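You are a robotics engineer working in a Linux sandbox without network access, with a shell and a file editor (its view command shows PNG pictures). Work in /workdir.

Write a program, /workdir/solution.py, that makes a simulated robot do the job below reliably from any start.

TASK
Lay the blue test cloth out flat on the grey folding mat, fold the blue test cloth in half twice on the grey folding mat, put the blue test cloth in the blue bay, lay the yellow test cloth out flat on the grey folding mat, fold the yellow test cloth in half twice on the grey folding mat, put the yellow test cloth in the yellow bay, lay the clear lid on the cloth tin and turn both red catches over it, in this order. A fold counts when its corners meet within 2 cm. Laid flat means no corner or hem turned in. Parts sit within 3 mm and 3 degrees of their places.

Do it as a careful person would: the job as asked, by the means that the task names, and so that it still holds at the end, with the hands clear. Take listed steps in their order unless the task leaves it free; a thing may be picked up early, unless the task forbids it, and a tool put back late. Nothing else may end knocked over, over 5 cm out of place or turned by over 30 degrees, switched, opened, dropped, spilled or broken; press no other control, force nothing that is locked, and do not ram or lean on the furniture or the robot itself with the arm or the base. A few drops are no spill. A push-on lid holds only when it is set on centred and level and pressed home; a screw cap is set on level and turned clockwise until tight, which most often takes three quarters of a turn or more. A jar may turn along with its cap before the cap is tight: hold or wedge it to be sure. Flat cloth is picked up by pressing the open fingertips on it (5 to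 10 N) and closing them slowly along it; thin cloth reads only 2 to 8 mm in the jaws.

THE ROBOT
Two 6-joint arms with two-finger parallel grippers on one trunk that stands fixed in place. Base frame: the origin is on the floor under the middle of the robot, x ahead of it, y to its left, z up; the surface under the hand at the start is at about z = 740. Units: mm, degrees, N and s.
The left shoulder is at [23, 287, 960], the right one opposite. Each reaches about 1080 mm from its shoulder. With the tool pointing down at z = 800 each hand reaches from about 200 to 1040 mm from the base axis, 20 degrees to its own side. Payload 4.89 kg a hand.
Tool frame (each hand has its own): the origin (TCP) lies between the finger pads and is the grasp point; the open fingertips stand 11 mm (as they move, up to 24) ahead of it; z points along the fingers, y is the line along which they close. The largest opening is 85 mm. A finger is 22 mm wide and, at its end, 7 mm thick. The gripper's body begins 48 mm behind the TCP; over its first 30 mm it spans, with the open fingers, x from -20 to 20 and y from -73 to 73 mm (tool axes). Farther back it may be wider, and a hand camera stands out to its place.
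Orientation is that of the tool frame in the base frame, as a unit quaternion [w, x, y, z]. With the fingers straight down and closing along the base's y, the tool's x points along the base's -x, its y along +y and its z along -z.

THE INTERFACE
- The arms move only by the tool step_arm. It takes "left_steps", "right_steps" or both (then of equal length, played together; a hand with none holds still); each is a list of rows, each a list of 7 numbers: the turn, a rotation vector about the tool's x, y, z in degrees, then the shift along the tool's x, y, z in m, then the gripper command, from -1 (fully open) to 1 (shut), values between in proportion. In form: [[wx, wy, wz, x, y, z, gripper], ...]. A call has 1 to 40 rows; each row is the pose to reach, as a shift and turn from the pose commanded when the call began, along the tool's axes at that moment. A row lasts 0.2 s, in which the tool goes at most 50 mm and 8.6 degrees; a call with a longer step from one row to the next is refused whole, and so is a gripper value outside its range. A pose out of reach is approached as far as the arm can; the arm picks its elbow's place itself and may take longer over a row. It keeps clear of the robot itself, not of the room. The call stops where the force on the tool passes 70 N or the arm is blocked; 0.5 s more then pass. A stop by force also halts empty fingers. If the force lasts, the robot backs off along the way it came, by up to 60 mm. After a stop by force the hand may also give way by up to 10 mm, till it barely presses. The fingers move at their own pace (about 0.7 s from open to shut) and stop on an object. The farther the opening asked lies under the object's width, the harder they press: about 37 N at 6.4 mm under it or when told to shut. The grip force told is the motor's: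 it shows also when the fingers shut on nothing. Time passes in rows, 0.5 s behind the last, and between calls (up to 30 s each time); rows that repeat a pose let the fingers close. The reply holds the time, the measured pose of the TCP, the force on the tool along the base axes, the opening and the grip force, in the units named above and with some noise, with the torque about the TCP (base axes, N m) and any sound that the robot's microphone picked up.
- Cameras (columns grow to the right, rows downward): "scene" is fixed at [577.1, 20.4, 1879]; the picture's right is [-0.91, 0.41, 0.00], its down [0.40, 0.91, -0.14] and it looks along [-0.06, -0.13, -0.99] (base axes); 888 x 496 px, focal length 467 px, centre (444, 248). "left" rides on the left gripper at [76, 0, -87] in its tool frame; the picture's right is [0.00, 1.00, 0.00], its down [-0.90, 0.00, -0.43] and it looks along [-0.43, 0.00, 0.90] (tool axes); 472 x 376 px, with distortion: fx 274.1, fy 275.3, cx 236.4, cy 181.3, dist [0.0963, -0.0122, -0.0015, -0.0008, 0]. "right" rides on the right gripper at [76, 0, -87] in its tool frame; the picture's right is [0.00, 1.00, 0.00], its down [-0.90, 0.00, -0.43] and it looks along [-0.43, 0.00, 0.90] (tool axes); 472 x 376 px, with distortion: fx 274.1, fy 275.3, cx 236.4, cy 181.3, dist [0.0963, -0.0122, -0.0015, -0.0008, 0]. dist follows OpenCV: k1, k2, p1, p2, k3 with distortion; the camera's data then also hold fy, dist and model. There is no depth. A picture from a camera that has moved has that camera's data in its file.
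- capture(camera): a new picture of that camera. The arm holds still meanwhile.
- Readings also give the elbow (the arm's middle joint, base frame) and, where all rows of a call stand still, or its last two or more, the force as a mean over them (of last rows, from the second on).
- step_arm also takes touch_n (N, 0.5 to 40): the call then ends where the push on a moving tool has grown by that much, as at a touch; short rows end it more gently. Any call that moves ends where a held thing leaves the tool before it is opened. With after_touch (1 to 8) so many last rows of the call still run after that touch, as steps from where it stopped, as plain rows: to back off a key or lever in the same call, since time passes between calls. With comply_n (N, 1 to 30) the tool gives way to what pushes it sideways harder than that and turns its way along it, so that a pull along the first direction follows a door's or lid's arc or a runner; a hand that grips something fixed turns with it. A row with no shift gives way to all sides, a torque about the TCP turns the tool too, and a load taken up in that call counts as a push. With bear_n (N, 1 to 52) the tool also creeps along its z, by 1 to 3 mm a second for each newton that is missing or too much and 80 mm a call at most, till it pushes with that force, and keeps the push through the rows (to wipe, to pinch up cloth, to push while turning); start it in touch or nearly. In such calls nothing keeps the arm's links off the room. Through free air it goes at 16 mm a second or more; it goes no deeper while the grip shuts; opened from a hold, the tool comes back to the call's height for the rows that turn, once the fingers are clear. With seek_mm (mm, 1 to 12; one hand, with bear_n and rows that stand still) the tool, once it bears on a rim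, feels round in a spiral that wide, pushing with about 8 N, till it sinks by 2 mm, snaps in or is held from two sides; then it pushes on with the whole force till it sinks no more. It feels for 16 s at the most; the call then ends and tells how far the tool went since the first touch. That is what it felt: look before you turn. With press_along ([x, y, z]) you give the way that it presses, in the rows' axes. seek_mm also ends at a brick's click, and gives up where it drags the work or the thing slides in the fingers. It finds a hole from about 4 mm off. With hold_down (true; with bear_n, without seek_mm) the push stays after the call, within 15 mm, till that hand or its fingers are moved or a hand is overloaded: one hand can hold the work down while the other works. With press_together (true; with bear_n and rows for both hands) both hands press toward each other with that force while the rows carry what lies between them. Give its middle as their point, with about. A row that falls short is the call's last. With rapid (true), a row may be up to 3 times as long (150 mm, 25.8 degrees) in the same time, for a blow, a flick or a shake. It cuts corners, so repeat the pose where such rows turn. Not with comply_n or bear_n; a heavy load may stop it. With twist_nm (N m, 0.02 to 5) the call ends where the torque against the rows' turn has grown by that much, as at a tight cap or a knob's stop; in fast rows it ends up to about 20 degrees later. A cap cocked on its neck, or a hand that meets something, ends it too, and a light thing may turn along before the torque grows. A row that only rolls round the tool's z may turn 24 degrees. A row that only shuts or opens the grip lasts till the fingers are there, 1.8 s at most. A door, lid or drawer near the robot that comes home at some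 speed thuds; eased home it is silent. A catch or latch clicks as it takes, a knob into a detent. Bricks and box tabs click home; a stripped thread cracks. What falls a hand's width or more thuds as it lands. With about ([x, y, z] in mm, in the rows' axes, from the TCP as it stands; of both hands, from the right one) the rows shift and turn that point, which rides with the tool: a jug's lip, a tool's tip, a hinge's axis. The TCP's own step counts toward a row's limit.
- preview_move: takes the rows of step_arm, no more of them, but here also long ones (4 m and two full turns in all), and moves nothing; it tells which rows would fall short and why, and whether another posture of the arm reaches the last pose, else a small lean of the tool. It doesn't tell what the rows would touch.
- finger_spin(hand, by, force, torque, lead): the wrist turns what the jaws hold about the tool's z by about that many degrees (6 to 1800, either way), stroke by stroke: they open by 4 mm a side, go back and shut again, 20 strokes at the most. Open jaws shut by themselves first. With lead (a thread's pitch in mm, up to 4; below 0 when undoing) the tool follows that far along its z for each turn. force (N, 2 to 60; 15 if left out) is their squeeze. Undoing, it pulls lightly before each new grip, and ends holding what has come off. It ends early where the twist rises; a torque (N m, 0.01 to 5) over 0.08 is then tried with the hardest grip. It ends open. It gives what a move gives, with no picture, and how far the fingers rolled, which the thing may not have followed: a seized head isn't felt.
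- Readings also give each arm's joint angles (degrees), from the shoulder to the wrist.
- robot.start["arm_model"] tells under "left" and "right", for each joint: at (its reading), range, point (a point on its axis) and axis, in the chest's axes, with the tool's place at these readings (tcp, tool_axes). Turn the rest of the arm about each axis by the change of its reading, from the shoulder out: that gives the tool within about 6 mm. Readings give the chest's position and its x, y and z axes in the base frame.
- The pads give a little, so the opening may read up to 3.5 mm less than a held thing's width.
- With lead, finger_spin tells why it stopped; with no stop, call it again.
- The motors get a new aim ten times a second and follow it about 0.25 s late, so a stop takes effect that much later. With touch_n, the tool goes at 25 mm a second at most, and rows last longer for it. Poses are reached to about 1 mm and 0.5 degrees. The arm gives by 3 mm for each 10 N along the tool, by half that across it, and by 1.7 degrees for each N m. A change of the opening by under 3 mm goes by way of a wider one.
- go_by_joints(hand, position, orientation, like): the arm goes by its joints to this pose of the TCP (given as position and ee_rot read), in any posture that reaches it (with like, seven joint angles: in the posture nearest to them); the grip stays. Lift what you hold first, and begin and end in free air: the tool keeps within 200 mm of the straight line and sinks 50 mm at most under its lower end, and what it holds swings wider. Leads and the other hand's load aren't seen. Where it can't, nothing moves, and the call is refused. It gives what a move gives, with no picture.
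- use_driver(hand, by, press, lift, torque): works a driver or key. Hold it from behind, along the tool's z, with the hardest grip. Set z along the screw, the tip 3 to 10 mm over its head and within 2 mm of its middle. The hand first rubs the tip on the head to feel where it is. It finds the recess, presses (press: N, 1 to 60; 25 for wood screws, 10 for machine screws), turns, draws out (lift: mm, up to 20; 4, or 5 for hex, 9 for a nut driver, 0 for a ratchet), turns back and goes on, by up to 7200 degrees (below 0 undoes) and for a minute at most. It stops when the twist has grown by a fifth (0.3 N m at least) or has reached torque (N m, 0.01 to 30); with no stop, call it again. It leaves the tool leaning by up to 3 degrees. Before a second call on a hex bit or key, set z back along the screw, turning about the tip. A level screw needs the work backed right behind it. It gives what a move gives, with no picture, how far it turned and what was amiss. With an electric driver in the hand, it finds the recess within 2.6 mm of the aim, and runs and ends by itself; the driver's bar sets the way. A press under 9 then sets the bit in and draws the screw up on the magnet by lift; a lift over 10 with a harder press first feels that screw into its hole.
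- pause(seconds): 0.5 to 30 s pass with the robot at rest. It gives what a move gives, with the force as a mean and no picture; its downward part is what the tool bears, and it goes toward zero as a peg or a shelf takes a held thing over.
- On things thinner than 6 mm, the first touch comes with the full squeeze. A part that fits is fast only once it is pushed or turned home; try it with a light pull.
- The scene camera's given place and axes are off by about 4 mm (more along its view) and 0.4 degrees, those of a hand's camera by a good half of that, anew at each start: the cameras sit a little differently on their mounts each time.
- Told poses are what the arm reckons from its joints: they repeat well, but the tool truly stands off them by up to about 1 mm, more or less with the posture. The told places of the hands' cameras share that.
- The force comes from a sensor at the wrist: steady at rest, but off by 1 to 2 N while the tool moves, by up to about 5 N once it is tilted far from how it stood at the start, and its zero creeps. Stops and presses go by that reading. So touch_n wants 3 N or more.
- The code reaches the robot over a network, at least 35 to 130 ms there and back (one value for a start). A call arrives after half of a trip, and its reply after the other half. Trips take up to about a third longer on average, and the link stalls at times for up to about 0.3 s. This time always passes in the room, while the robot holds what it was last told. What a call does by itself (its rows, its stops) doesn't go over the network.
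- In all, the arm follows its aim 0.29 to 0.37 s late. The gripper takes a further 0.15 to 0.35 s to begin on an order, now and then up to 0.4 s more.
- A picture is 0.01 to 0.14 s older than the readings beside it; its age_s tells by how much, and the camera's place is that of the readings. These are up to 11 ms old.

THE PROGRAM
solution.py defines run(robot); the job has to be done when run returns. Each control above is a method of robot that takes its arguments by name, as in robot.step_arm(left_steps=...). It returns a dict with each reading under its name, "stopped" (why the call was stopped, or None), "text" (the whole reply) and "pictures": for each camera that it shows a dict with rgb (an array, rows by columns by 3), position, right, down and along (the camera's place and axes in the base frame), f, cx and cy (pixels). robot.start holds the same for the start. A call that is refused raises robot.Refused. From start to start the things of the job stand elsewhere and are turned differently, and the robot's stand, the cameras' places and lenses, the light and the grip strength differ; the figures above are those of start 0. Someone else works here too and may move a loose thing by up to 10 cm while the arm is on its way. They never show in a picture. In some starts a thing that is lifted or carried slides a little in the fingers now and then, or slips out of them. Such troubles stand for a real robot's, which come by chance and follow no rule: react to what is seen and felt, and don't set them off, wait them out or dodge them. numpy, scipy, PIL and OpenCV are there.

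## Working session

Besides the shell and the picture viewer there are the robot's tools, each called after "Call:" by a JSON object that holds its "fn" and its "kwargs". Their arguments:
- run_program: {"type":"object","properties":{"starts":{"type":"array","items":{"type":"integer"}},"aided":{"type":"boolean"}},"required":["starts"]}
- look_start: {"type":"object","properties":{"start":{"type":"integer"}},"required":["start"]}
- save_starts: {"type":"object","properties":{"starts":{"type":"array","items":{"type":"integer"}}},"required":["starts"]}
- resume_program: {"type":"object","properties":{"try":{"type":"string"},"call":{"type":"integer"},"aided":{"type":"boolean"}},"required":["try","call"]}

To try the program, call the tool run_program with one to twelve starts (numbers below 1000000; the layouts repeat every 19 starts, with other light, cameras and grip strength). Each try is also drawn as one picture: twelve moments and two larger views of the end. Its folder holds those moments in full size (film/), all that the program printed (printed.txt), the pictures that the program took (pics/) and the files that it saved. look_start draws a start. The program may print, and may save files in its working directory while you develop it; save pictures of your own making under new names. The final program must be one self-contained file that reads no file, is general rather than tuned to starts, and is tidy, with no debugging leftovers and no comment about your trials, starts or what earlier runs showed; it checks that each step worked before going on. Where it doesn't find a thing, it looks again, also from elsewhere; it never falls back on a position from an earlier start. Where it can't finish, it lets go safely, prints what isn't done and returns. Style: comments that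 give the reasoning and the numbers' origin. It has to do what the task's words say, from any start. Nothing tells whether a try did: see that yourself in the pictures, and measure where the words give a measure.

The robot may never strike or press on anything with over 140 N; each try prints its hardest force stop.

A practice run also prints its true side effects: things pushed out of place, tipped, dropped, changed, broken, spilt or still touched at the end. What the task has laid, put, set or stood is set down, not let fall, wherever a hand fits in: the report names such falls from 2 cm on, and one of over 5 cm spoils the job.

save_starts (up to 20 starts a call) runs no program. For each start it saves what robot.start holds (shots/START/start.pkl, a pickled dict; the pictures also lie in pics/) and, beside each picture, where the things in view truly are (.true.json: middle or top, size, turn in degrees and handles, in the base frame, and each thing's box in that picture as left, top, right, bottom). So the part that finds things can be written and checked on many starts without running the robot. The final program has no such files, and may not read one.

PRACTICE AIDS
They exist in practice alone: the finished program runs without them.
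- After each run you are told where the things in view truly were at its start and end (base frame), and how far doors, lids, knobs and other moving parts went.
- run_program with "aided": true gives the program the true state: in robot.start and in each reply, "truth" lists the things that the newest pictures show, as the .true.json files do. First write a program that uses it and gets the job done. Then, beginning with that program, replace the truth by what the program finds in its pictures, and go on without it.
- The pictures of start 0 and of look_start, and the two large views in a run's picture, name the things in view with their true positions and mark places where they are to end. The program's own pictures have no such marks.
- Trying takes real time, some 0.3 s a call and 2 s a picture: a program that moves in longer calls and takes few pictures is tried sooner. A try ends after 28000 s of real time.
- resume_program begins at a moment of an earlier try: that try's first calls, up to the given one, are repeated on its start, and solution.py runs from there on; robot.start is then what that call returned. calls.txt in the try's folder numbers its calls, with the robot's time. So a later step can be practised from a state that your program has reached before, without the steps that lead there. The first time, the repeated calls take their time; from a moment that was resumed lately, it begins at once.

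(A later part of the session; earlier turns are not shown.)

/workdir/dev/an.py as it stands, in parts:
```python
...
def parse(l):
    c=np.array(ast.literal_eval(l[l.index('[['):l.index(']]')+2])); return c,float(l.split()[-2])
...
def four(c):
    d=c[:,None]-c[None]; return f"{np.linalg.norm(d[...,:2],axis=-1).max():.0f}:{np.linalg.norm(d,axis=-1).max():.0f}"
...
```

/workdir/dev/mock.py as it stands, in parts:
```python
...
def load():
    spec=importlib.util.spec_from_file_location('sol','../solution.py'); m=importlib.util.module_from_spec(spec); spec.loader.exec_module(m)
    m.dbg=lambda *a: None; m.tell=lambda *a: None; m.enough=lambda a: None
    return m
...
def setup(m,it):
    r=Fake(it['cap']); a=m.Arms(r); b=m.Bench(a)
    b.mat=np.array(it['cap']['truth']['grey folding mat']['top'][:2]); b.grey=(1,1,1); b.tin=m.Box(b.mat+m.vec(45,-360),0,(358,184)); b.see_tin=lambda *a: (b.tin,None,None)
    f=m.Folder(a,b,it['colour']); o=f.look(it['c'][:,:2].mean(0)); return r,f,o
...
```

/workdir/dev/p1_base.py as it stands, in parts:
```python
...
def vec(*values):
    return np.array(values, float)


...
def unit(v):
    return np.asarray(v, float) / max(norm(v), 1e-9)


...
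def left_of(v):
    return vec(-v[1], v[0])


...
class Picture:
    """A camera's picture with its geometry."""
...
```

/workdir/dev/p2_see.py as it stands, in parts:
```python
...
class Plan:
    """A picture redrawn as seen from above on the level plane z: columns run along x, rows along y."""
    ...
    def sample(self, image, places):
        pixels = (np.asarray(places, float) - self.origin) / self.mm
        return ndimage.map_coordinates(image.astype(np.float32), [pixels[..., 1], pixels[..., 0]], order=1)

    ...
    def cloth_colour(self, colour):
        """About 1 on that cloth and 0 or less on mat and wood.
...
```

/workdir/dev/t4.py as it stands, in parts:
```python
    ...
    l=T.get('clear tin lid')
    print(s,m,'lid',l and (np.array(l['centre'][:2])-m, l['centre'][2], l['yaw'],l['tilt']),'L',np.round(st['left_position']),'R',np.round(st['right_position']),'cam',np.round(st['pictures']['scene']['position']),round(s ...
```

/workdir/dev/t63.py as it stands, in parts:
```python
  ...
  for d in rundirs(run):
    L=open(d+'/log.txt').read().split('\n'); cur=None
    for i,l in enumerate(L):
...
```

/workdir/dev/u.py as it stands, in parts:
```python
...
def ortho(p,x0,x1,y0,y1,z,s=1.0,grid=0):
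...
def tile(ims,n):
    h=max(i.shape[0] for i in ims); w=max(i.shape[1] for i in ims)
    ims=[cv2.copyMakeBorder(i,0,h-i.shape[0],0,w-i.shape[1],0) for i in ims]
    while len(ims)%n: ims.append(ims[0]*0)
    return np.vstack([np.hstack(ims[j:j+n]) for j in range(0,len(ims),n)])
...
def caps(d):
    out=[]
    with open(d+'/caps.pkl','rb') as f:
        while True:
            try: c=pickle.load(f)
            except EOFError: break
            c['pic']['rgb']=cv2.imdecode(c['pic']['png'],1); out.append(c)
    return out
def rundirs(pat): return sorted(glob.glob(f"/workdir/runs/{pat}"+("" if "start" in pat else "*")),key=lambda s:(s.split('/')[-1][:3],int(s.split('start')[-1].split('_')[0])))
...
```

```bash
cd /workdir/dev; cat > t64.py <<'E'
import sys,re,numpy as np,cv2
from u import *
ims=[]
for d in rundirs(sys.argv[1]):
    C={c['n']:c for c in caps(d)}
    L=open(d+'/log.txt').read().split('\n'); n=0; last=None
    for l in L:
        m=re.match(r'\[(\d+) .*?\] capture',l)
        if m: n=int(m.group(1))
        if l.startswith('BARE'): last=n
        if l.startswith('GRIP') and last:
            c=C[last]; last=None; p=np.array(c['state']['left_position'])
            im=ortho(c['pic'],p[0]-45,p[0]+45,p[1]-35,p[1]+35,743.5,0.33)
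            im=np.ascontiguousarray(np.rot90(im,-1)); g=float(l.split()[2])
            im=np.clip(im.astype(float)*200/np.percentile(im,98),0,255).astype(np.uint8)
            cv2.putText(im,f"{d[-3:]} {g}",(4,16),0,.6,(0,0,255),2); ims.append((g,im))
ims.sort(key=lambda t:t[0])
cv2.imwrite('v/s.jpg',tile([i for _,i in ims],6))
E
python3 t64.py 068
```

```text
Traceback (most recent call last):
  File "/workdir/dev/t64.py", line 12, in <module>
    c=C[last]; last=None; p=np.array(c['state']['left_position'])
                                     ~~~~~~~~~~^^^^^^^^^^^^^^^^^
KeyError: 'left_position'
```

View /workdir/dev/v/s.jpg

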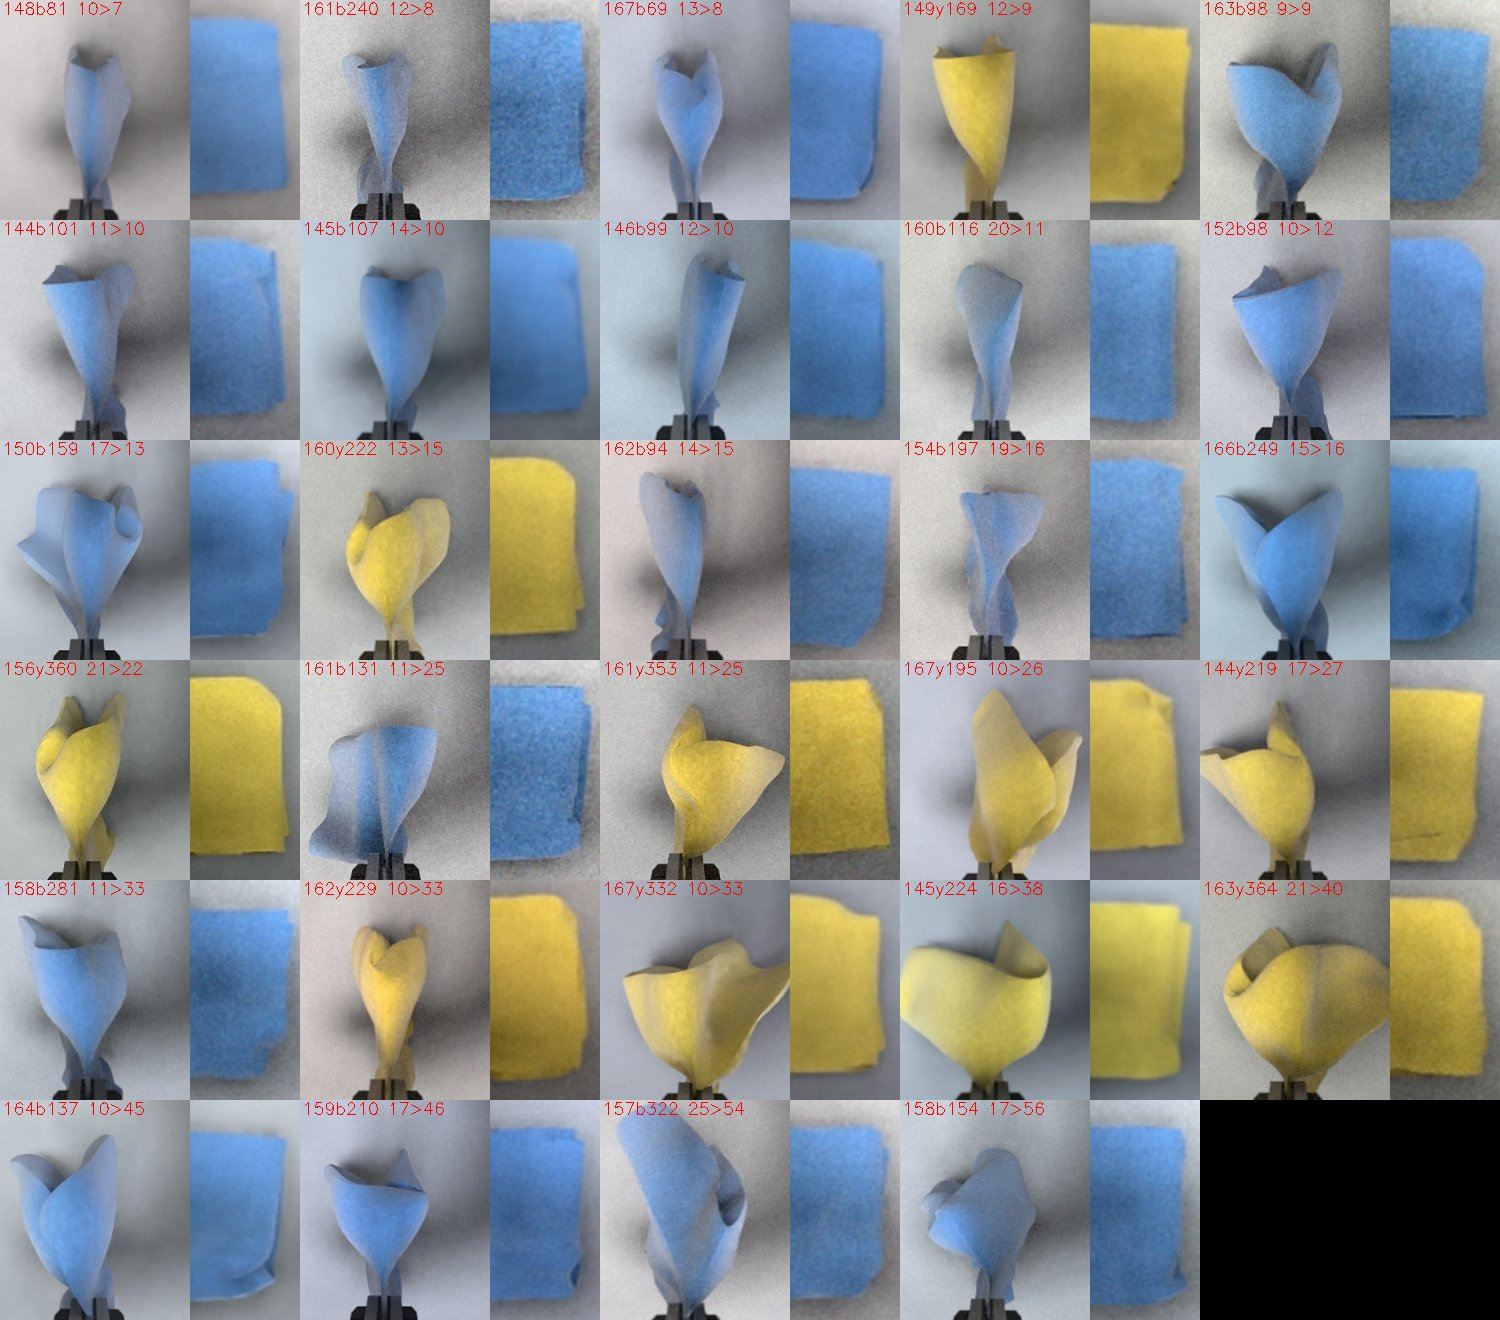

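```bash
cd /workdir/dev; cat > t64.py <<'E'
import sys,re,numpy as np,cv2
from u import *
from an import parse,four
ims=[]
for run in sys.argv[1:]:
  for d in rundirs(run):
    C={c['n']:c for c in caps(d)}
    L=open(d+'/log.txt').read().split('\n'); n=0; last=None
    for i,l in enumerate(L):
        m=re.match(r'\[(\d+) .*?\] capture',l)
        if m: n=int(m.group(1))
        m=re.search(r' l:(\[[^\]]*\])',l)
        if m: pos=np.array(eval(m.group(1)))
        if l.startswith('BARE'): last=n; p=pos
        if l.startswith('GRIP') and last:
            c=C[last]; last=None
            nx=[x for x in L[i:] if x.startswith('TRUE')][:1]
            e=four(parse(nx[0])[0]).split(':')[1] if nx else '?'
            im=ortho(c['pic'],p[0]-40,p[0]+40,p[1]-32,p[1]+26,743.5,0.32)
            im=np.ascontiguousarray(np.rot90(im,-1)); g=float(l.split()[2])
            im=np.clip(im.astype(float)*230/np.percentile(im,98),0,255).astype(np.uint8)
            cv2.putText(im,f"{d[-3:]} {g} e{e}",(4,16),0,.6,(0,0,255),2); ims.append((g,im))
ims.sort(key=lambda t:t[0])
cv2.imwrite('v/s.jpg',tile([i for _,i in ims],6))
E
python3 t64.py 068
```

```text
(no output)
```

View /workdir/dev/v/s.jpg

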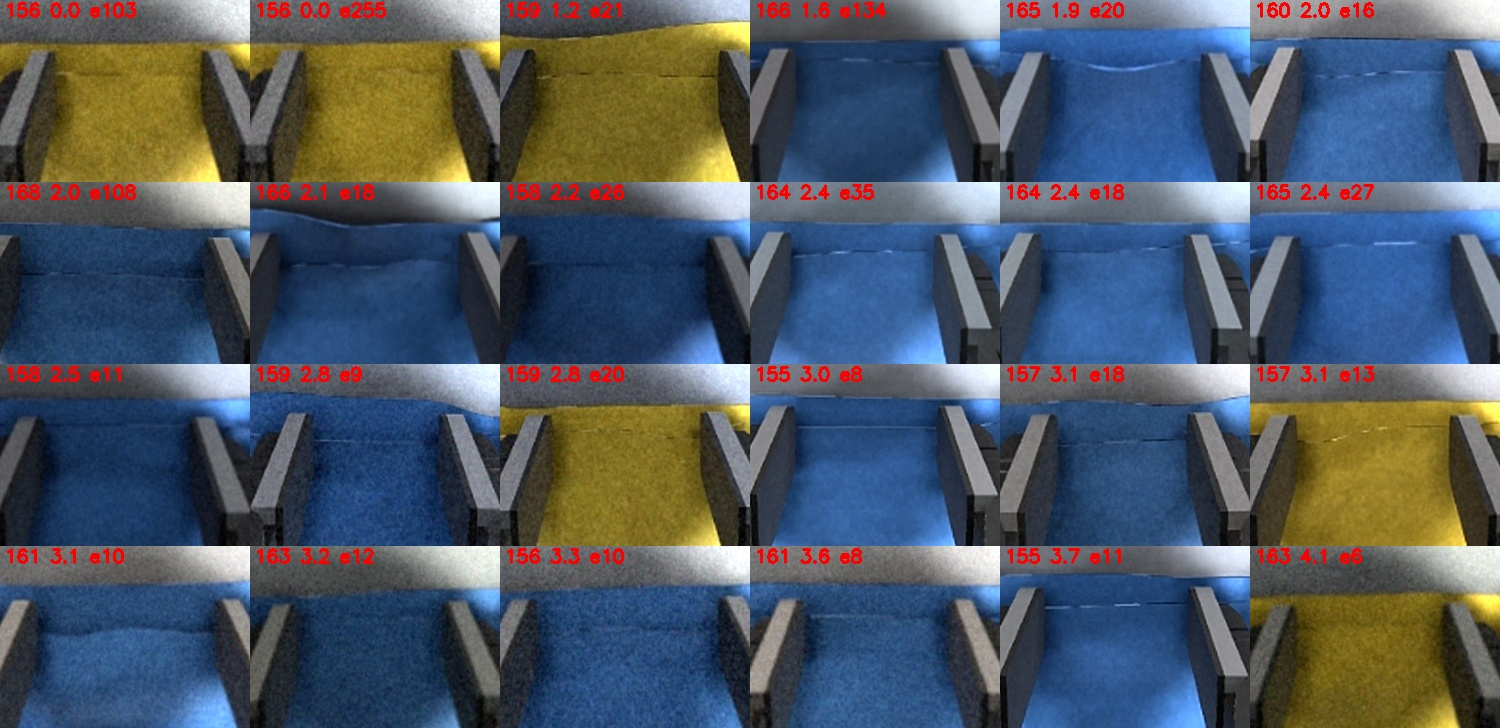

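```bash
cd /workdir/dev; cat > t65.py <<'E'
import sys,re,numpy as np
from u import rundirs
from an import parse,four,pairs
rows=[]
for run in sys.argv[1:]:
  for d in rundirs(run):
    L=open(d+'/log.txt').read().split('\n'); cur=None; flat=None
    for i,l in enumerate(L):
        w=l.split()
        if l.startswith('MOUNT'): mount=eval(l[6:l.index(']')+1])
        if l.startswith('TRUE'):
            c,op=parse(l)
            if op>0.9: flat=c
            if w[1]=='fold1':
                cur=dict(id=f"{run}/{d[-3:]}{w[2][0]}",low=np.argsort(flat[:,1])[:2],g=[],e=[],c=c,mount=mount,felt=[],hem=[],calls=[]); rows.append(cur)
            elif w[1]=='it0': cur=None
            elif cur and w[1] in('fold2','relay','bay'): cur['e'].append(c)
        if cur and not cur['e']:
            if l.startswith('GRIP'): cur['g'].append([float(x) for x in w[1:]]); cur['shut']=L[i-2]; cur['pre']=L[i-4]
            if l.startswith('FELT left'): cur['felt'].append(float(w[2]))
            if l.startswith('HEM'): cur['hem'].append(float(w[1]))
rows=[r for r in rows if len(r['g'])==1 and r['e']]
for r in sorted(rows,key=lambda r:r['g'][0][1]):
    low=list(r['low']); up=[k for k in range(4) if k not in low]; out=''
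    for c in r['e'][:2]:
        sg=-1 if r['id'][-1]=='b' else 1
        x=c[:,0]*sg; x=x-x[up].mean(); y=c[:,1]-c[up,1].mean()
        out+=f" | {four(c).split(':')[1]:>3} in x {x[low[0]]:4.0f},{x[low[1]]:4.0f} y {y[low[0]]:4.0f},{y[low[1]]:4.0f} outer {x[up[0]]-x[up[1]]:4.0f}"
    c=r['c']; dy=c[up,1].mean()-c[low,1].mean()
    m=re.search(r' l:(\[[^\]]*\]) F(\[[^\]]*\]) T(\[[^\]]*\])',r['pre'])
    print(r['id'],r['g'][0][1],f"top{dy:+3.0f}",'F',r['felt'][-1],m.group(2) if m else '',m.group(3) if m else '',r['hem'][-4:],out)
E
python3 t65.py 066 068
```

```text
068/159y 1.2 top +1 F 8.6 [0.0, 0.7, 8.4] [0.01, 0.28] [6.0, 1.0, 6.0, 2.0]  |  21 in x   14,   4 y   12,  14 outer   -4 |  80 in x   -9, -49 y   -2,  -8 outer   50
066/165y 1.6 top -2 F 7.7 [-3.4, -0.8, 7.5] [0.1, -0.38] [0.5, 1.0, 0.5, 1.0]  | 140 in x  -60, -46 y -112,-127 outer    0
068/166b 1.6 top -0 F 7.9 [-0.5, 0.9, 7.7] [0.02, 0.03] [-0.5, -0.5, 1.0, 0.5]  | 134 in x  -55, -51 y  -96,-120 outer    2
068/165b 1.9 top -1 F 8.0 [-1.8, -1.3, 8.1] [0.05, -0.38] [0.5, 0.0, 0.5, 0.0]  |  20 in x  -10,  -7 y    4,   2 outer    8 |  26 in x  -14,  -7 y    2,  -0 outer   18
066/159b 2.0 top -4 F 5.0 [1.5, -2.1, 4.9] [0.0, 0.11] [0.5, 0.0, 0.0, 0.0]  |  38 in x  -13,  -9 y   18,   8 outer   12 |  27 in x   -9,  -6 y    4,  10 outer    4
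068/160b 2.0 top -4 F 7.0 [0.7, 0.8, 7.0] [0.04, 0.27] [-0.5, -0.5, -0.5, -0.5]  |  16 in x   -6,  -4 y    4,   1 outer    1 |  14 in x   -6,  -6 y    2,   0 outer    1
068/168b 2.0 top +4 F 7.2 [-0.9, -1.5, 6.9] [0.07, 0.04] [1.0, 2.0, 1.5, 3.0]  | 108 in x  -20, -26 y -101, -87 outer    3
066/166b 2.1 top -2 F 9.4 [0.0, 0.0, 9.2] [-0.05, 0.07] [-1.0, -0.5, 0.0, 0.0]  |  33 in x   -6,  -4 y    2,  20 outer    7 |  22 in x   -8,  -6 y   12,  -6 outer   -3
068/166b 2.1 top +0 F 7.0 [0.3, 0.8, 6.6] [0.0, 0.19] [1.0, 5.0, 3.0, 5.5]  |  18 in x  -10, -14 y   -7,  -3 outer    1 |  66 in x  -27, -27 y  -38, -54 outer   -8
066/158b 2.2 top +2 F 4.5 [-1.4, -1.5, 5.7] [0.12, -0.03] [0.5, 1.0, 0.5, 1.0]  |  11 in x   -6,  -4 y    5,   0 outer    0 |  33 in x  -10, -20 y  -18,   3 outer   -5
068/158b 2.2 top -3 F 8.7 [-0.7, 0.1, 9.0] [0.02, 0.13] [5.5, 6.0, 5.0, 5.5]  |  26 in x    8,   2 y   21,  -3 outer   11 |  46 in x   -6,  -4 y   14,  11 outer   13
066/167y 2.3 top -2 F 7.0 [1.4, -1.7, 6.8] [-0.05, 0.17] [2.0, 2.0, 1.5, 2.0]  |  10 in x   -5,  -6 y    6,   0 outer    2 |  33 in x  -12,  -8 y    2,  18 outer    7
066/156b 2.4 top +3 F 10.4 [0.6, -2.1, 10.1] [0.2, -0.01] [6.5, 8.0, 9.0, 8.0]  |  34 in x   -2,  -4 y   21,  -9 outer   10 |  16 in x   -7,  -8 y    8,  -2 outer    6
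066/159b 2.4 top+10 F 8.0 [0.2, 0.4, 7.6] [0.12, 0.28] [0.0, -0.5, 0.0, -0.5]  |  17 in x  -10, -14 y    2, -10 outer    1 |  46 in x  -28,  -6 y   -6, -12 outer   33
066/163b 2.4 top +4 F 7.1 [1.1, -0.4, 7.2] [-0.05, -0.15] [2.5, 3.5, 3.5, 4.0]  |   9 in x   -6,  -8 y   -0,   2 outer    2 |   9 in x   -6,  -7 y    0,   2 outer    2
068/164b 2.4 top+15 F 6.9 [-0.8, -3.7, 7.4] [0.26, 0.11] [-0.5, -1.0, 0.0, 0.0]  |  35 in x  -12,  -6 y    8, -20 outer   -5 |  19 in x  -10,  -8 y    0,  -2 outer   -1
068/164b 2.4 top -5 F 7.8 [-2.3, -3.9, 7.8] [0.13, 0.11] [0.5, 0.5, 2.0, 1.5]  |  18 in x   -6,  -7 y   10,  -0 outer    6
068/165b 2.4 top -4 F 7.4 [-3.5, -0.5, 7.5] [0.09, -0.43] [0.0, -0.5, 0.0, 0.0]  |  27 in x  -10, -10 y   -2,   6 outer   -3 |  45 in x  -12, -14 y   15,  11 outer   -7
066/158b 2.5 top +0 F 8.0 [-0.8, 1.2, 8.6] [0.17, 0.24] [4.0, 3.5, 3.5, 4.0]  |  17 in x  -13, -12 y    8,   6 outer   -6 |  56 in x  -31, -33 y  -39, -37 outer   -8
068/158b 2.5 top -1 F 3.6 [-0.5, -2.5, 4.6] [0.03, -0.05] [0.5, 1.5, 1.5, 1.5]  |  11 in x   -4,  -4 y   -0,   6 outer    5 |  61 in x  -27, -44 y  -40, -36 outer   -8
066/160y 2.8 top -1 F 7.5 [0.8, -3.1, 7.3] [0.01, 0.26] [0.0, -0.5, 0.5, 0.5]  |  13 in x    0,  -2 y   12,   0 outer    5 |  15 in x   -5,  -5 y   10,   2 outer    8
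066/161b 2.8 top -1 F 8.4 [-1.7, 0.9, 8.5] [0.41, -0.19] [1.5, -0.5, 0.5, 0.0]  |  11 in x   -6,  -8 y    0,   5 outer   -3 |  25 in x  -12, -12 y   10,   8 outer    7
066/161b 2.8 top -2 F 8.6 [-2.9, -2.9, 9.2] [0.19, -0.15] [0.0, -0.5, 0.0, -0.5]  |  12 in x   -6,   0 y    4,  -2 outer   -6 |   8 in x   -4,  -4 y   -2,  -2 outer   -3
066/166b 2.8 top -2 F 6.1 [-0.8, -0.6, 6.1] [-0.13, -0.04] [5.0, 3.5, 5.5, 4.0]  |  15 in x   -1,  -4 y    6,   5 outer   -6 |  16 in x   -5,  -8 y    7,   8 outer    6
066/167b 2.8 top -3 F 7.6 [0.0, 0.7, 7.9] [0.05, -0.03] [1.0, 0.5, 1.0, 0.5]  |  13 in x   -4,  -7 y    1,   3 outer  -10 |   8 in x   -3,  -5 y    2,   0 outer   -6
068/159b 2.8 top +1 F 6.6 [0.0, -1.1, 6.5] [0.01, -0.14] [1.5, 4.0, 2.5, 3.5]  |   9 in x   -5,   0 y    0,  -2 outer   -4 |  10 in x   -8,  -6 y   -4,  -4 outer   -1
068/159y 2.8 top +0 F 10.7 [0.4, 0.9, 10.3] [0.07, 0.09] [-0.5, 0.5, 1.5, 1.0]  |  20 in x   -8,  -9 y    7,  16 outer   -6 |  84 in x   14, -52 y  -80, -56 outer    3
066/165b 2.9 top -0 F 6.4 [-2.5, -3.6, 6.6] [0.01, -0.29] [0.5, 0.0, 0.0, 0.0]  |  28 in x   -7,  -4 y   16,   8 outer   -6 |  16 in x   -8,  -6 y    0,   6 outer   -9
068/155b 3.0 top +2 F 7.6 [-1.2, -0.1, 7.8] [0.11, 0.12] [-3.0, -2.0, -2.0, -1.5]  |   8 in x   -6,  -6 y    2,   0 outer   -5
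066/157b 3.1 top -6 F 8.5 [-0.4, -1.8, 9.0] [-0.02, -0.04] [0.0, -0.5, 0.0, 0.0]  |  25 in x   -7,  -7 y   16,   9 outer    2 |  54 in x  -10,  -0 y    2,  20 outer   -3
066/161y 3.1 top -4 F 9.7 [-2.4, -2.0, 10.3] [0.14, -0.13] [1.5, 1.0, 2.5, 2.0]  |  11 in x   -5,   0 y    3,   6 outer    8 |  25 in x  -10,  -2 y    5,  13 outer    1
068/157b 3.1 top -4 F 10.4 [0.7, -0.4, 10.1] [-0.03, -0.05] [4.5, 5.5, 4.5, 6.0]  |  18 in x   -4,  -6 y    9,   6 outer   -7 |  14 in x   -6,  -8 y    5,   3 outer   -1
068/157y 3.1 top -1 F 9.1 [-0.7, 0.0, 9.2] [-0.01, 0.16] [0.0, -0.5, 0.5, 0.0]  |  13 in x   -4,  -6 y    0,   8 outer    5 |  13 in x   -7, -10 y   -0,   0 outer    4
068/161b 3.1 top -1 F 7.6 [-1.4, -0.3, 7.7] [0.18, 0.07] [5.0, 4.5, 5.0, 4.5]  |  10 in x   -0,  -2 y   -0,   6 outer   -1 |  11 in x   -5,  -5 y   -1,   1 outer    0
066/163y 3.2 top -0 F 7.6 [0.7, -1.5, 7.2] [-0.07, 0.11] [1.5, 1.0, 1.0, 1.0]  |  21 in x   -0,  -0 y   12,  -0 outer   -3 |  40 in x   -4,   3 y   19,  16 outer    6
066/167y 3.2 top +2 F 10.0 [-0.8, 0.9, 10.0] [0.05, 0.26] [4.5, 6.0, 5.0, 5.5]  |  10 in x   -6,  -3 y    1,   3 outer   -8 |  26 in x  -10,  -6 y    4,  12 outer    5
068/163b 3.2 top -6 F 8.1 [-0.9, 1.4, 7.9] [-0.02, 0.27] [1.0, 0.5, 2.0, 1.0]  |  12 in x   -6,  -2 y    5,   2 outer   -3 |  13 in x   -5,  -4 y    4,   2 outer    2
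066/156y 3.3 top -3 F 8.0 [0.0, -3.9, 7.4] [0.09, 0.26] [0.0, 0.0, 1.5, 1.5]  |  21 in x   -6,  -2 y   10,   3 outer   -1 |  22 in x  -10,  -6 y    2,  -2 outer   -1
068/156b 3.3 top +8 F 8.8 [0.9, -1.0, 8.3] [0.22, 0.36] [2.5, 0.5, 3.0, 2.0]  |  10 in x   -2,  -4 y    0,   5 outer   -5 |   6 in x   -4,  -5 y    1,   2 outer    0
068/161b 3.6 top +0 F 8.4 [-1.0, -3.7, 8.4] [0.17, -0.31] [0.0, 0.0, 0.0, 0.5]  |   8 in x    2,  -3 y    3,   2 outer    0
068/155b 3.7 top +0 F 7.0 [-2.6, -3.2, 7.9] [0.08, -0.08] [-1.5, 0.0, -2.0, -1.5]  |  11 in x   -6,  -8 y    2,  -3 outer    3 |   9 in x   -6,  -6 y    1,  -1 outer    1
066/164b 4.0 top +2 F 6.7 [-1.5, -2.0, 6.5] [0.19, -0.02] [6.0, 1.5, 6.5, 3.5]  |  10 in x   -6,  -1 y    2,  -4 outer   -8 |  45 in x  -20, -16 y   -7,  -6 outer   31
068/163y 4.1 top +2 F 8.5 [-1.0, 1.0, 7.8] [-0.1, 0.15] [-1.0, -1.0, 0.0, 0.0]  |   6 in x   -2,  -4 y    3,  -1 outer    1 |  12 in x   -8,  -6 y   -1,   0 outer    3
066/162y 4.8 top -0 F 9.1 [0.7, -2.9, 8.8] [-0.02, 0.2] [0.0, -0.5, 0.5, 0.5]  |  10 in x   -6,  -4 y    1,  -4 outer   -1 |  33 in x   -6,   2 y   -2, -30 outer   -5
```

```bash
cd /workdir/dev; grep -n "class Plan" -A48 p2_see.py; cat > t66.py <<'E'
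import sys,re,numpy as np,cv2
from u import *
from an import parse,four
import mock
m=mock.load()
def bands(pic,rim,inward,wide,colour):
    plan=m.Plan(pic,rim,m.vec(70,70),z=m.MAT_Z+1.2,mm=0.5,grey=GREY)
    depths=np.arange(-20,40,0.5); out=[]
    col=plan.cloth_colour(colour)
    for side in(-1,1):
        lines=rim+np.outer(side*(wide/2+np.arange(2,6.1,0.5)),m.left_of(inward))[:,None]+np.outer(depths,inward)
        cloth=plan.sample(col,lines).mean(0)
        out.append(cloth)
    return depths,out,plan
rows=[]
for run in sys.argv[1:]:
  for d in rundirs(run):
    C={c['n']:c for c in caps(d)}
    L=open(d+'/log.txt').read().split('\n'); n=0; last=None
    first=C[min(C)]; 
    for i,l in enumerate(L):
        k=re.match(r'\[(\d+) .*?\] capture',l)
        if k: n=int(k.group(1))
        if l.startswith('MOUNT'):
            mount=np.array(eval(l[6:l.index(']')+1]))
            mat=np.array(C[n]['truth'].get('grey folding mat',first['truth']['grey folding mat'])['top'][:2])
            pl=m.Plan(m.Picture(C[sorted(C)[1]]['pic']),mat-m.vec(0,80),m.vec(160,140),mm=4); GREY=np.median(pl.rgb[pl.seen],0)
        k=re.search(r' l:(\[[^\]]*\]).*? g([\d.]+)',l)
        if k: pos=np.array(eval(k.group(1))); gap=float(k.group(2))
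        if l.startswith('TRUE'): colour=l.split()[2]
        if l.startswith('BARE'): last=n; p=pos; wide=gap; b=float(l.split()[1])
        if l.startswith('GRIP') and last:
            c=C[last]; last=None
            nx=[x for x in L[i:] if x.startswith('TRUE')][:1]
            e=four(parse(nx[0])[0]).split(':')[1] if nx else '?'
            r=np.array(c['pic']['right'][:2]); inward=m.unit(m.left_of(r)); inward*=-np.sign(inward[1])
            rim=p[:2]-inward*(4.5+7+2.5)
            depths,(a,bb),plan=bands(m.Picture(c['pic'],mount),rim,inward,wide,colour)
            rows.append((float(l.split()[2]),d[-3:]+colour[0],e,wide,b,depths,a,bb))
rows.sort(key=lambda r:r[0])
import pickle; pickle.dump(rows,open('v/bands.pkl','wb'))
W=250;ims=[]
for g,name,e,wide,b,depths,a,bb in rows:
    im=np.full((130,W,3),255,np.uint8)
    for prof,colr in((a,(0,0,255)),(bb,(255,0,0))):
        pts=np.c_[(depths+15)*6,120-prof*70].astype(np.int32); cv2.polylines(im,[pts],False,colr)
    cv2.line(im,(90,0),(90,130),(150,150,150)); cv2.line(im,(0,120),(W,120),(150,150,150)); cv2.line(im,(0,0),(0,130),(0,0,0))
    cv2.putText(im,f"{name} {g} e{e} w{wide:.0f}",(4,14),0,.5,(0,0,0),1); ims.append(im)
cv2.imwrite('v/s.jpg',tile(ims,6))
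E
python3 t66.py 066 068
```

```text
11:class Plan:
12-    """A picture redrawn as seen from above on the level plane z: columns run along x, rows along y."""
13-
14-    def __init__(self, picture, centre, half, z=MAT_Z, mm=1.0, grey=(1.0, 1.0, 1.0)):
15-        self.origin, self.mm = np.asarray(centre[:2], float) - half, mm
16-        x, y = np.meshgrid(*[self.origin[i] + np.arange(0, 2 * half[i], mm) for i in (0, 1)])
17-        pixels = picture.project(np.stack([x, y, np.full_like(x, z)], -1)).astype(np.float32)
18-        height, width = picture.rgb.shape[:2]
19-        self.seen = np.all((pixels >= 1) & (pixels <= (width - 2, height - 2)), -1)
20-        # A hand camera's open fingers fill the lower corners of its picture and its palm the lower rim.
21-        across, low = np.moveaxis((pixels - picture.matrix[:2, 2]) / picture.matrix[0, 0], -1, 0)
22-        self.seen &= (low < 0.62) & ((np.abs(across) < 0.32) | (low < 0.10 + 0.65 * np.maximum(0, np.abs(across) - 0.47)))
23-        rgb = cv2.GaussianBlur(picture.rgb.astype(np.float32), (0, 0), 0.6) * (np.mean(grey) / np.float32(grey))
24-        self.rgb = cv2.remap(rgb.astype(np.float32), pixels[..., 0], pixels[..., 1], cv2.INTER_LINEAR)
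25-        self.xy = np.stack([x, y], -1)
26-        # Log ratios against green do not change with shade; the offset calms the noise in the dark.
27-        logs = np.log(self.rgb + 6)
28-        self.red, self.blue = logs[..., 0] - logs[..., 1], logs[..., 2] - logs[..., 1]
29-        self.light = logs.mean(-1)
30-
31-    def places(self, pixels):
32-        return self.origin + np.asarray(pixels, float) * self.mm
33-
34-    def sample(self, image, places):
35-        pixels = (np.asarray(places, float) - self.origin) / self.mm
36-        return ndimage.map_coordinates(image.astype(np.float32), [pixels[..., 1], pixels[..., 0]], order=1)
37-
38-    def dark_lines(self, width):
39-        """How much darker each place is than what lies on both sides of it, within that many mm."""
40-        light = np.where(self.seen, self.light, 0).astype(np.float32)
41-        return cv2.morphologyEx(light, cv2.MORPH_BLACKHAT, disc(width / self.mm)) * self.seen
42-
43-    def cloth_colour(self, colour):
44-        """About 1 on that cloth and 0 or less on mat and wood.
45-
46-        Against grey, (red, blue) is (-0.3, 0.35) on the blue cloth, (0.16, -0.75) on the yellow one
47-        and (0.2, -0.33) on wood.
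48-        """
49-        if colour == "blue":
50-            return (self.blue - self.red) / 0.7
51-        return (-self.blue - 1.5 * np.maximum(self.red, 0)) / 0.5
52-
53-
54-def blobs(mask, least):
55-    """The connected parts of a mask with at least that many pixels, largest first."""
56-    count, labels, stats, _ = cv2.connectedComponentsWithStats(mask.astype(np.uint8))
57-    order = sorted(range(1, count), key=lambda i: -stats[i, cv2.CC_STAT_AREA])
58-    return [labels == i for i in order if stats[i, cv2.CC_STAT_AREA] >= least]
59-
```

View /workdir/dev/v/s.jpg

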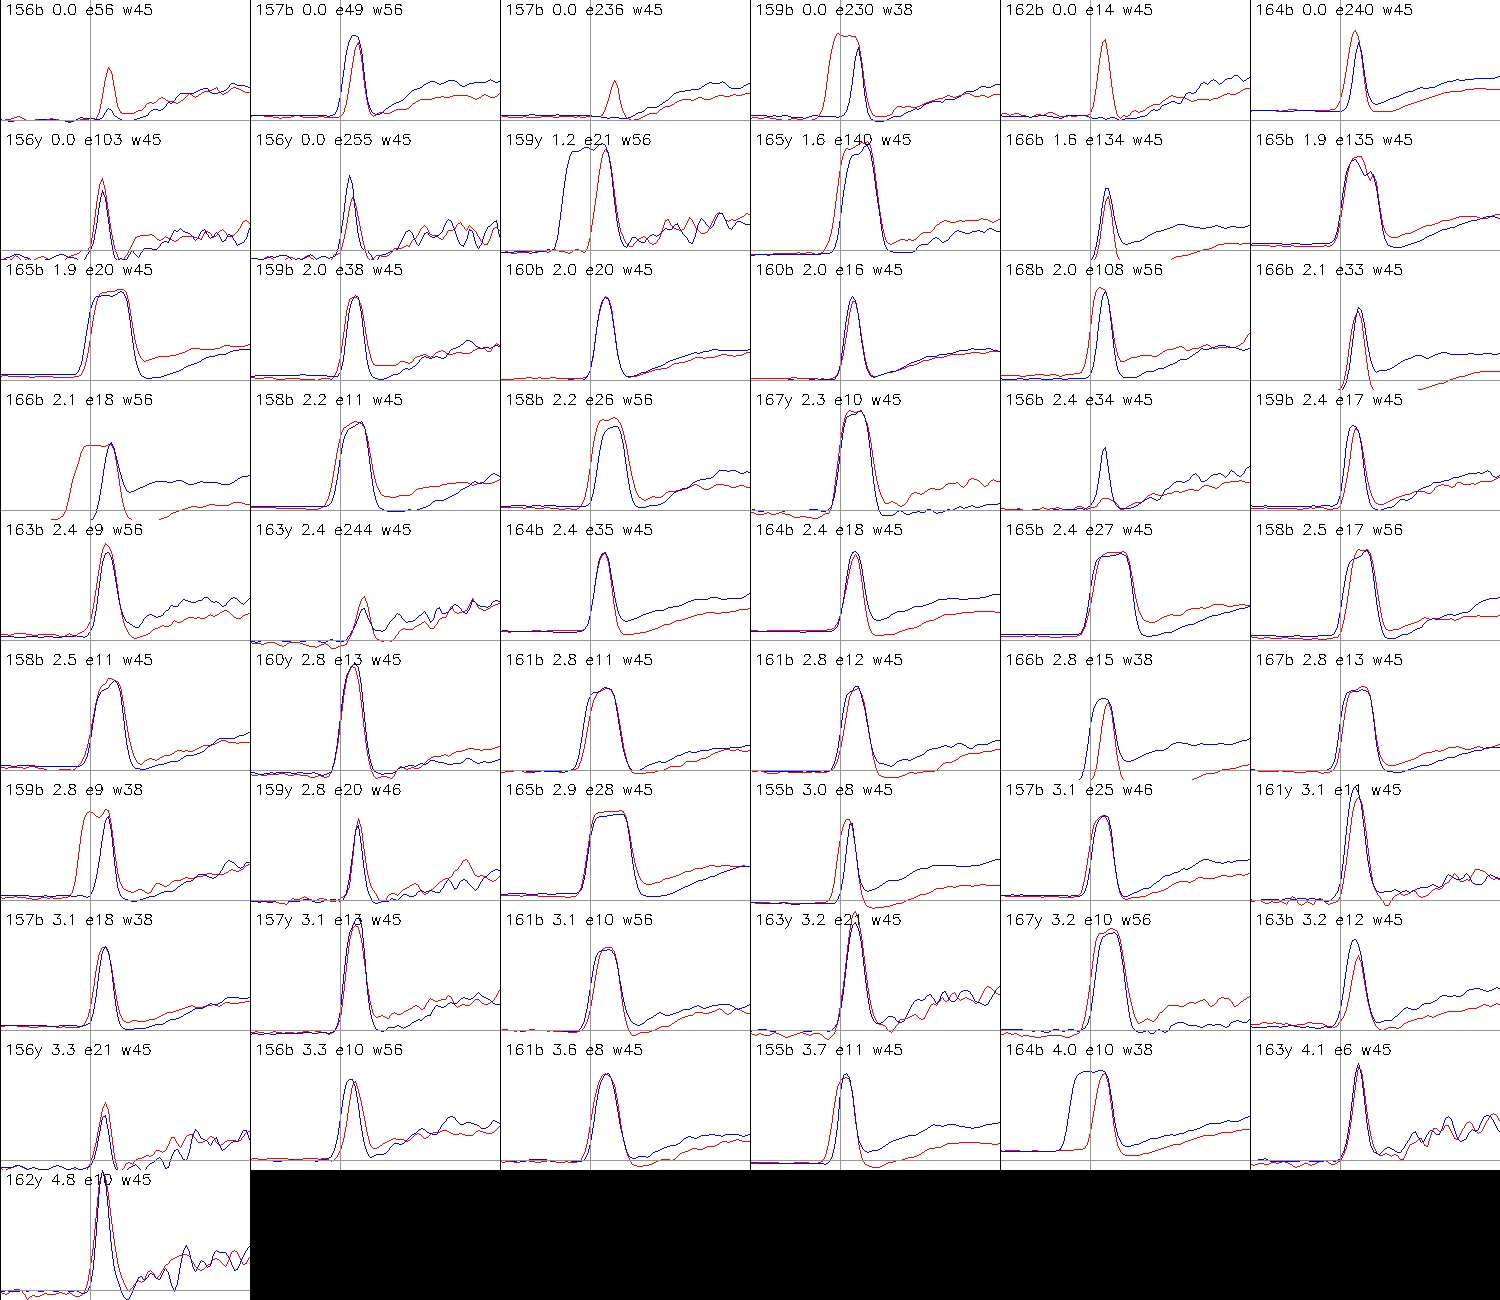

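```bash
cd /workdir/dev; python3 - <<'E'
import pickle,numpy as np
from scipy import ndimage
rows=pickle.load(open('v/bands.pkl','rb')); out=[]
for g,name,e,wide,b,depths,a,bb in rows:
    ds=[];ends=[]
    for p in(a,bb):
        s=ndimage.gaussian_filter1d(p,1,order=1)*((depths>-8)&(depths<12)); ds.append(depths[s.argmin()]-depths[s.argmax()]); ends.append(depths[s.argmin()])
    out.append((min(ds),max(ds),g,e,name,round(wide),b,ends))
for o in sorted(out): print(*o)
E
```

```text
-10.0 2.5 0.0 14 162b 45 3.0 [np.float64(3.5), np.float64(-0.5)]
-7.0 2.0 0.0 236 157b 45 2.0 [np.float64(5.0), np.float64(2.0)]
1.5 2.0 0.0 56 156b 45 2.0 [np.float64(4.0), np.float64(4.0)]
1.5 3.0 2.4 34 156b 45 1.0 [np.float64(4.5), np.float64(3.0)]
1.5 3.0 3.0 8 155b 45 0.5 [np.float64(2.5), np.float64(2.5)]
2.0 2.0 0.0 103 156y 45 1.0 [np.float64(3.0), np.float64(3.0)]
2.0 2.0 2.8 20 159y 46 1.0 [np.float64(4.0), np.float64(4.0)]
2.0 2.0 3.3 21 156y 45 1.5 [np.float64(3.5), np.float64(3.5)]
2.0 2.5 0.0 255 156y 45 1.5 [np.float64(3.5), np.float64(2.5)]
2.0 2.5 1.6 134 166b 45 1.5 [np.float64(4.0), np.float64(4.0)]
2.0 2.5 2.4 244 163y 45 2.5 [np.float64(5.0), np.float64(5.0)]
2.0 2.5 4.1 6 163y 45 1.0 [np.float64(4.5), np.float64(4.0)]
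2.0 2.5 4.8 10 162y 45 0.5 [np.float64(3.5), np.float64(3.0)]
2.0 3.0 0.0 240 164b 45 1.0 [np.float64(4.0), np.float64(4.0)]
2.0 3.5 3.2 12 163b 45 1.0 [np.float64(4.0), np.float64(4.0)]
2.0 6.0 0.0 230 159b 38 0.0 [np.float64(4.0), np.float64(4.0)]
2.5 2.5 2.1 33 166b 45 0.5 [np.float64(4.0), np.float64(4.5)]
2.5 3.0 2.0 16 160b 45 0.0 [np.float64(3.5), np.float64(3.5)]
2.5 3.5 0.0 49 157b 56 3.0 [np.float64(4.0), np.float64(4.0)]
2.5 3.5 2.0 108 168b 56 1.0 [np.float64(3.5), np.float64(3.5)]
2.5 3.5 2.4 17 159b 45 0.0 [np.float64(4.0), np.float64(4.0)]
2.5 4.5 2.8 15 166b 38 0.5 [np.float64(4.0), np.float64(4.0)]
2.5 6.0 2.8 9 159b 38 -0.5 [np.float64(4.0), np.float64(4.0)]
2.5 8.0 2.1 18 166b 56 0.5 [np.float64(4.5), np.float64(4.5)]
3.0 3.0 2.0 20 160b 45 1.0 [np.float64(4.0), np.float64(4.0)]
3.0 3.0 2.4 18 164b 45 1.5 [np.float64(4.0), np.float64(4.0)]
3.0 3.0 2.4 35 164b 45 0.5 [np.float64(3.5), np.float64(3.5)]
3.0 3.0 3.1 11 161y 45 1.0 [np.float64(4.5), np.float64(4.0)]
3.0 3.0 3.2 21 163y 45 -0.5 [np.float64(4.0), np.float64(4.0)]
3.0 3.0 3.3 10 156b 56 0.5 [np.float64(4.0), np.float64(3.0)]
3.0 3.5 2.0 38 159b 45 -0.5 [np.float64(4.0), np.float64(4.0)]
3.0 3.5 2.4 9 163b 56 0.5 [np.float64(4.5), np.float64(4.5)]
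3.0 3.5 3.1 13 157y 45 0.5 [np.float64(4.0), np.float64(4.0)]
3.0 3.5 3.1 18 157b 38 0.5 [np.float64(4.0), np.float64(4.0)]
3.0 4.0 3.7 11 155b 45 -1.5 [np.float64(2.5), np.float64(2.5)]
3.0 7.0 4.0 10 164b 38 0.5 [np.float64(3.5), np.float64(3.5)]
3.0 8.5 1.2 21 159y 56 0.0 [np.float64(4.0), np.float64(4.0)]
4.0 4.0 2.8 13 160y 45 0.5 [np.float64(4.0), np.float64(4.0)]
4.0 4.5 2.8 12 161b 45 0.0 [np.float64(4.5), np.float64(4.5)]
4.0 4.5 3.1 25 157b 46 0.0 [np.float64(4.0), np.float64(4.0)]
4.0 5.0 3.6 8 161b 45 0.5 [np.float64(5.0), np.float64(4.5)]
4.5 5.0 3.1 10 161b 56 0.0 [np.float64(5.0), np.float64(5.0)]
4.5 5.5 2.5 17 158b 56 0.0 [np.float64(6.0), np.float64(6.0)]
5.0 5.5 2.5 11 158b 45 0.0 [np.float64(6.0), np.float64(5.5)]
5.0 5.5 2.8 13 167b 45 0.0 [np.float64(5.5), np.float64(5.5)]
5.0 5.5 3.2 10 167y 56 -0.5 [np.float64(5.5), np.float64(5.5)]
5.0 6.0 2.3 10 167y 45 0.0 [np.float64(5.5), np.float64(5.0)]
5.0 6.5 2.2 26 158b 56 -0.5 [np.float64(6.5), np.float64(6.0)]
5.5 6.0 2.2 11 158b 45 0.0 [np.float64(5.0), np.float64(5.0)]
5.5 6.5 2.8 11 161b 45 -1.0 [np.float64(5.0), np.float64(5.0)]
6.0 6.5 1.6 140 165y 45 0.0 [np.float64(6.0), np.float64(6.0)]
6.0 6.5 1.9 135 165b 45 0.0 [np.float64(6.5), np.float64(6.5)]
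6.5 7.0 2.4 27 165b 45 0.0 [np.float64(7.0), np.float64(7.0)]
7.0 7.5 1.9 20 165b 45 0.0 [np.float64(7.0), np.float64(7.0)]
7.5 7.5 2.9 28 165b 45 -0.5 [np.float64(7.0), np.float64(7.0)]
```

```bash
cd /workdir/dev; python3 - <<'E'
import sys,re,ast,numpy as np
from u import rundirs
from an import parse,four
rows=[]
for run in('065','066','068'):
  for d in rundirs(run):
    on=False; prev=None
    for l in open(d+'/log.txt'):
        w=l.split()
        if l.startswith('TRUE'):
            if w[1]=='fold2': prev=None; cur=None
            if w[1] in('fold2','relay'): cur=dict(id=run+'/'+d[-3:]+w[2][0],e=int(four(parse(l)[0]).split(':')[1]),k=w[1],w=None,prev=prev,next=None); 
            if w[1] in('relay','bay') and rows: rows[-1]['next']=int(four(parse(l)[0]).split(':')[1])
            on=w[1] in('fold2','relay','carry')
        elif on and l.startswith('QUAD'):
            cur['a']=[np.array(ast.literal_eval(x)) for x in re.findall(r'\[[^\]]*\]',l)]; cur['area']=float(w[1]); rows.append(cur)
        elif on and l.startswith('HANG'): cur['w']=prev=float(w[2])
for r in sorted(rows,key=lambda r:r['e']):
    L,s,c=r['a']
    if r['k']=='relay' and r['w'] and r['prev'] and np.abs(L-140).max()<14.5 and s.max()<7.5 and 25<(r['w']+r['prev'])/2<40:
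        print(r['id'],r['e'],'->',r['next'],'w',r['prev'],r['w'],'L',np.round(L-140),'s',s.max(),'c',c.max(),r['area'])
E
```

```text
065/149y 8 -> 6 w 30.4 21.2 L [-2. -2.  0.  4.] s 0.7 c 4.7 26.4
065/149y 9 -> 8 w 28.2 30.4 L [-2. -1. -0.  6.] s 1.0 c 5.1 26.6
066/163b 9 -> 12 w 40.0 20.5 L [-5. -0. -2.  1.] s 1.5 c 4.2 25.9
068/155b 9 -> 10 w 28.9 29.1 L [-4. -6.  0.  7.] s 4.0 c 10.2 25.9
068/155b 10 -> 11 w 29.1 31.0 L [-11.  -8.   4.  10.] s 3.9 c 9.2 25.6
068/155b 11 -> 12 w 31.0 33.3 L [-9. -6.  4.  8.] s 3.4 c 8.7 25.7
065/152b 12 -> 11 w 37.2 27.2 L [-6. -9.  2.  7.] s 4.2 c 7.3 25.6
066/165b 12 -> 17 w 38.0 13.1 L [-4. -1. -4.  1.] s 1.9 c 5.7 25.7
065/150b 13 -> 14 w 47.4 14.6 L [-6. -2. -1.  5.] s 4.3 c 10.4 25.6
066/160y 13 -> 14 w 32.0 32.0 L [ 2. -1. -8.  4.] s 3.6 c 11.3 25.9
068/157y 13 -> 14 w 29.0 32.6 L [  3.  -4. -10.  12.] s 3.1 c 9.9 26.2
066/156b 14 -> 17 w 33.1 27.3 L [-5. -1. -2.  2.] s 1.5 c 4.9 25.8
068/157y 14 -> 13 w 32.6 32.1 L [  4.  -4. -10.  11.] s 3.0 c 8.8 26.1
066/156b 15 -> 23 w 35.3 31.1 L [-4. -1. -2.  2.] s 1.2 c 3.7 25.9
066/160y 15 -> 13 w 37.0 32.0 L [ 4. -1. -9.  4.] s 3.5 c 11.0 25.9
066/156b 16 -> 14 w 38.3 33.1 L [-8. -6. -1.  3.] s 4.8 c 9.3 25.1
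066/165b 16 -> 12 w 39.7 38.0 L [-11.  -9.   7.   7.] s 3.5 c 10.2 25.3
066/156b 17 -> 15 w 27.3 35.3 L [-6. -1. -1.  2.] s 1.0 c 3.7 25.8
068/164b 19 -> 20 w 33.8 41.9 L [-12.  -9.   4.   7.] s 3.4 c 9.3 25.1
066/156y 22 -> 26 w 31.0 33.3 L [ 3. -6. -5. 10.] s 3.0 c 8.7 26.4
066/166b 22 -> 29 w 34.6 24.2 L [-3. -9.  7.  8.] s 5.9 c 11.5 26.6
066/167y 22 -> 29 w 38.7 38.8 L [  1. -12. -10.  10.] s 4.2 c 9.5 24.9
066/156y 23 -> 25 w 33.1 33.8 L [ 9. -8. -5. 11.] s 3.8 c 11.3 26.7
066/156y 25 -> None w 33.8 35.2 L [ 8. -7. -5.  9.] s 3.4 c 11.9 26.5
066/161b 25 -> 29 w 34.1 32.8 L [ 0. -0. -4. 13.] s 6.6 c 15.3 26.6
066/156y 26 -> 26 w 33.3 34.7 L [11. -5. -8. 11.] s 3.3 c 11.4 26.8
066/156y 26 -> 26 w 34.7 32.4 L [ 8. -6. -5. 10.] s 3.1 c 12.0 26.6
066/156y 26 -> 23 w 32.4 33.1 L [11. -5. -8.  8.] s 2.9 c 12.2 26.7
065/144y 27 -> 39 w 36.7 42.5 L [ 4.  1. -9. 11.] s 4.8 c 11.3 26.7
066/161b 29 -> 25 w 32.8 31.6 L [-1. -3. -6.  7.] s 3.2 c 13.3 25.8
066/163y 29 -> None w 30.5 42.4 L [ 2. -4. -4.  4.] s 1.3 c 9.4 26.0
066/167y 29 -> 35 w 38.8 37.3 L [  5. -11. -14.  11.] s 5.6 c 8.7 25.2
066/161y 33 -> 35 w 37.4 38.8 L [-2. -0. -8.  6.] s 6.6 c 11.8 25.8
066/161y 35 -> 46 w 38.8 35.1 L [-2.  1. -7. 13.] s 4.7 c 13.1 26.5
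066/167y 35 -> 36 w 37.3 42.1 L [  4.  -6. -14.  13.] s 5.4 c 8.3 25.7
```

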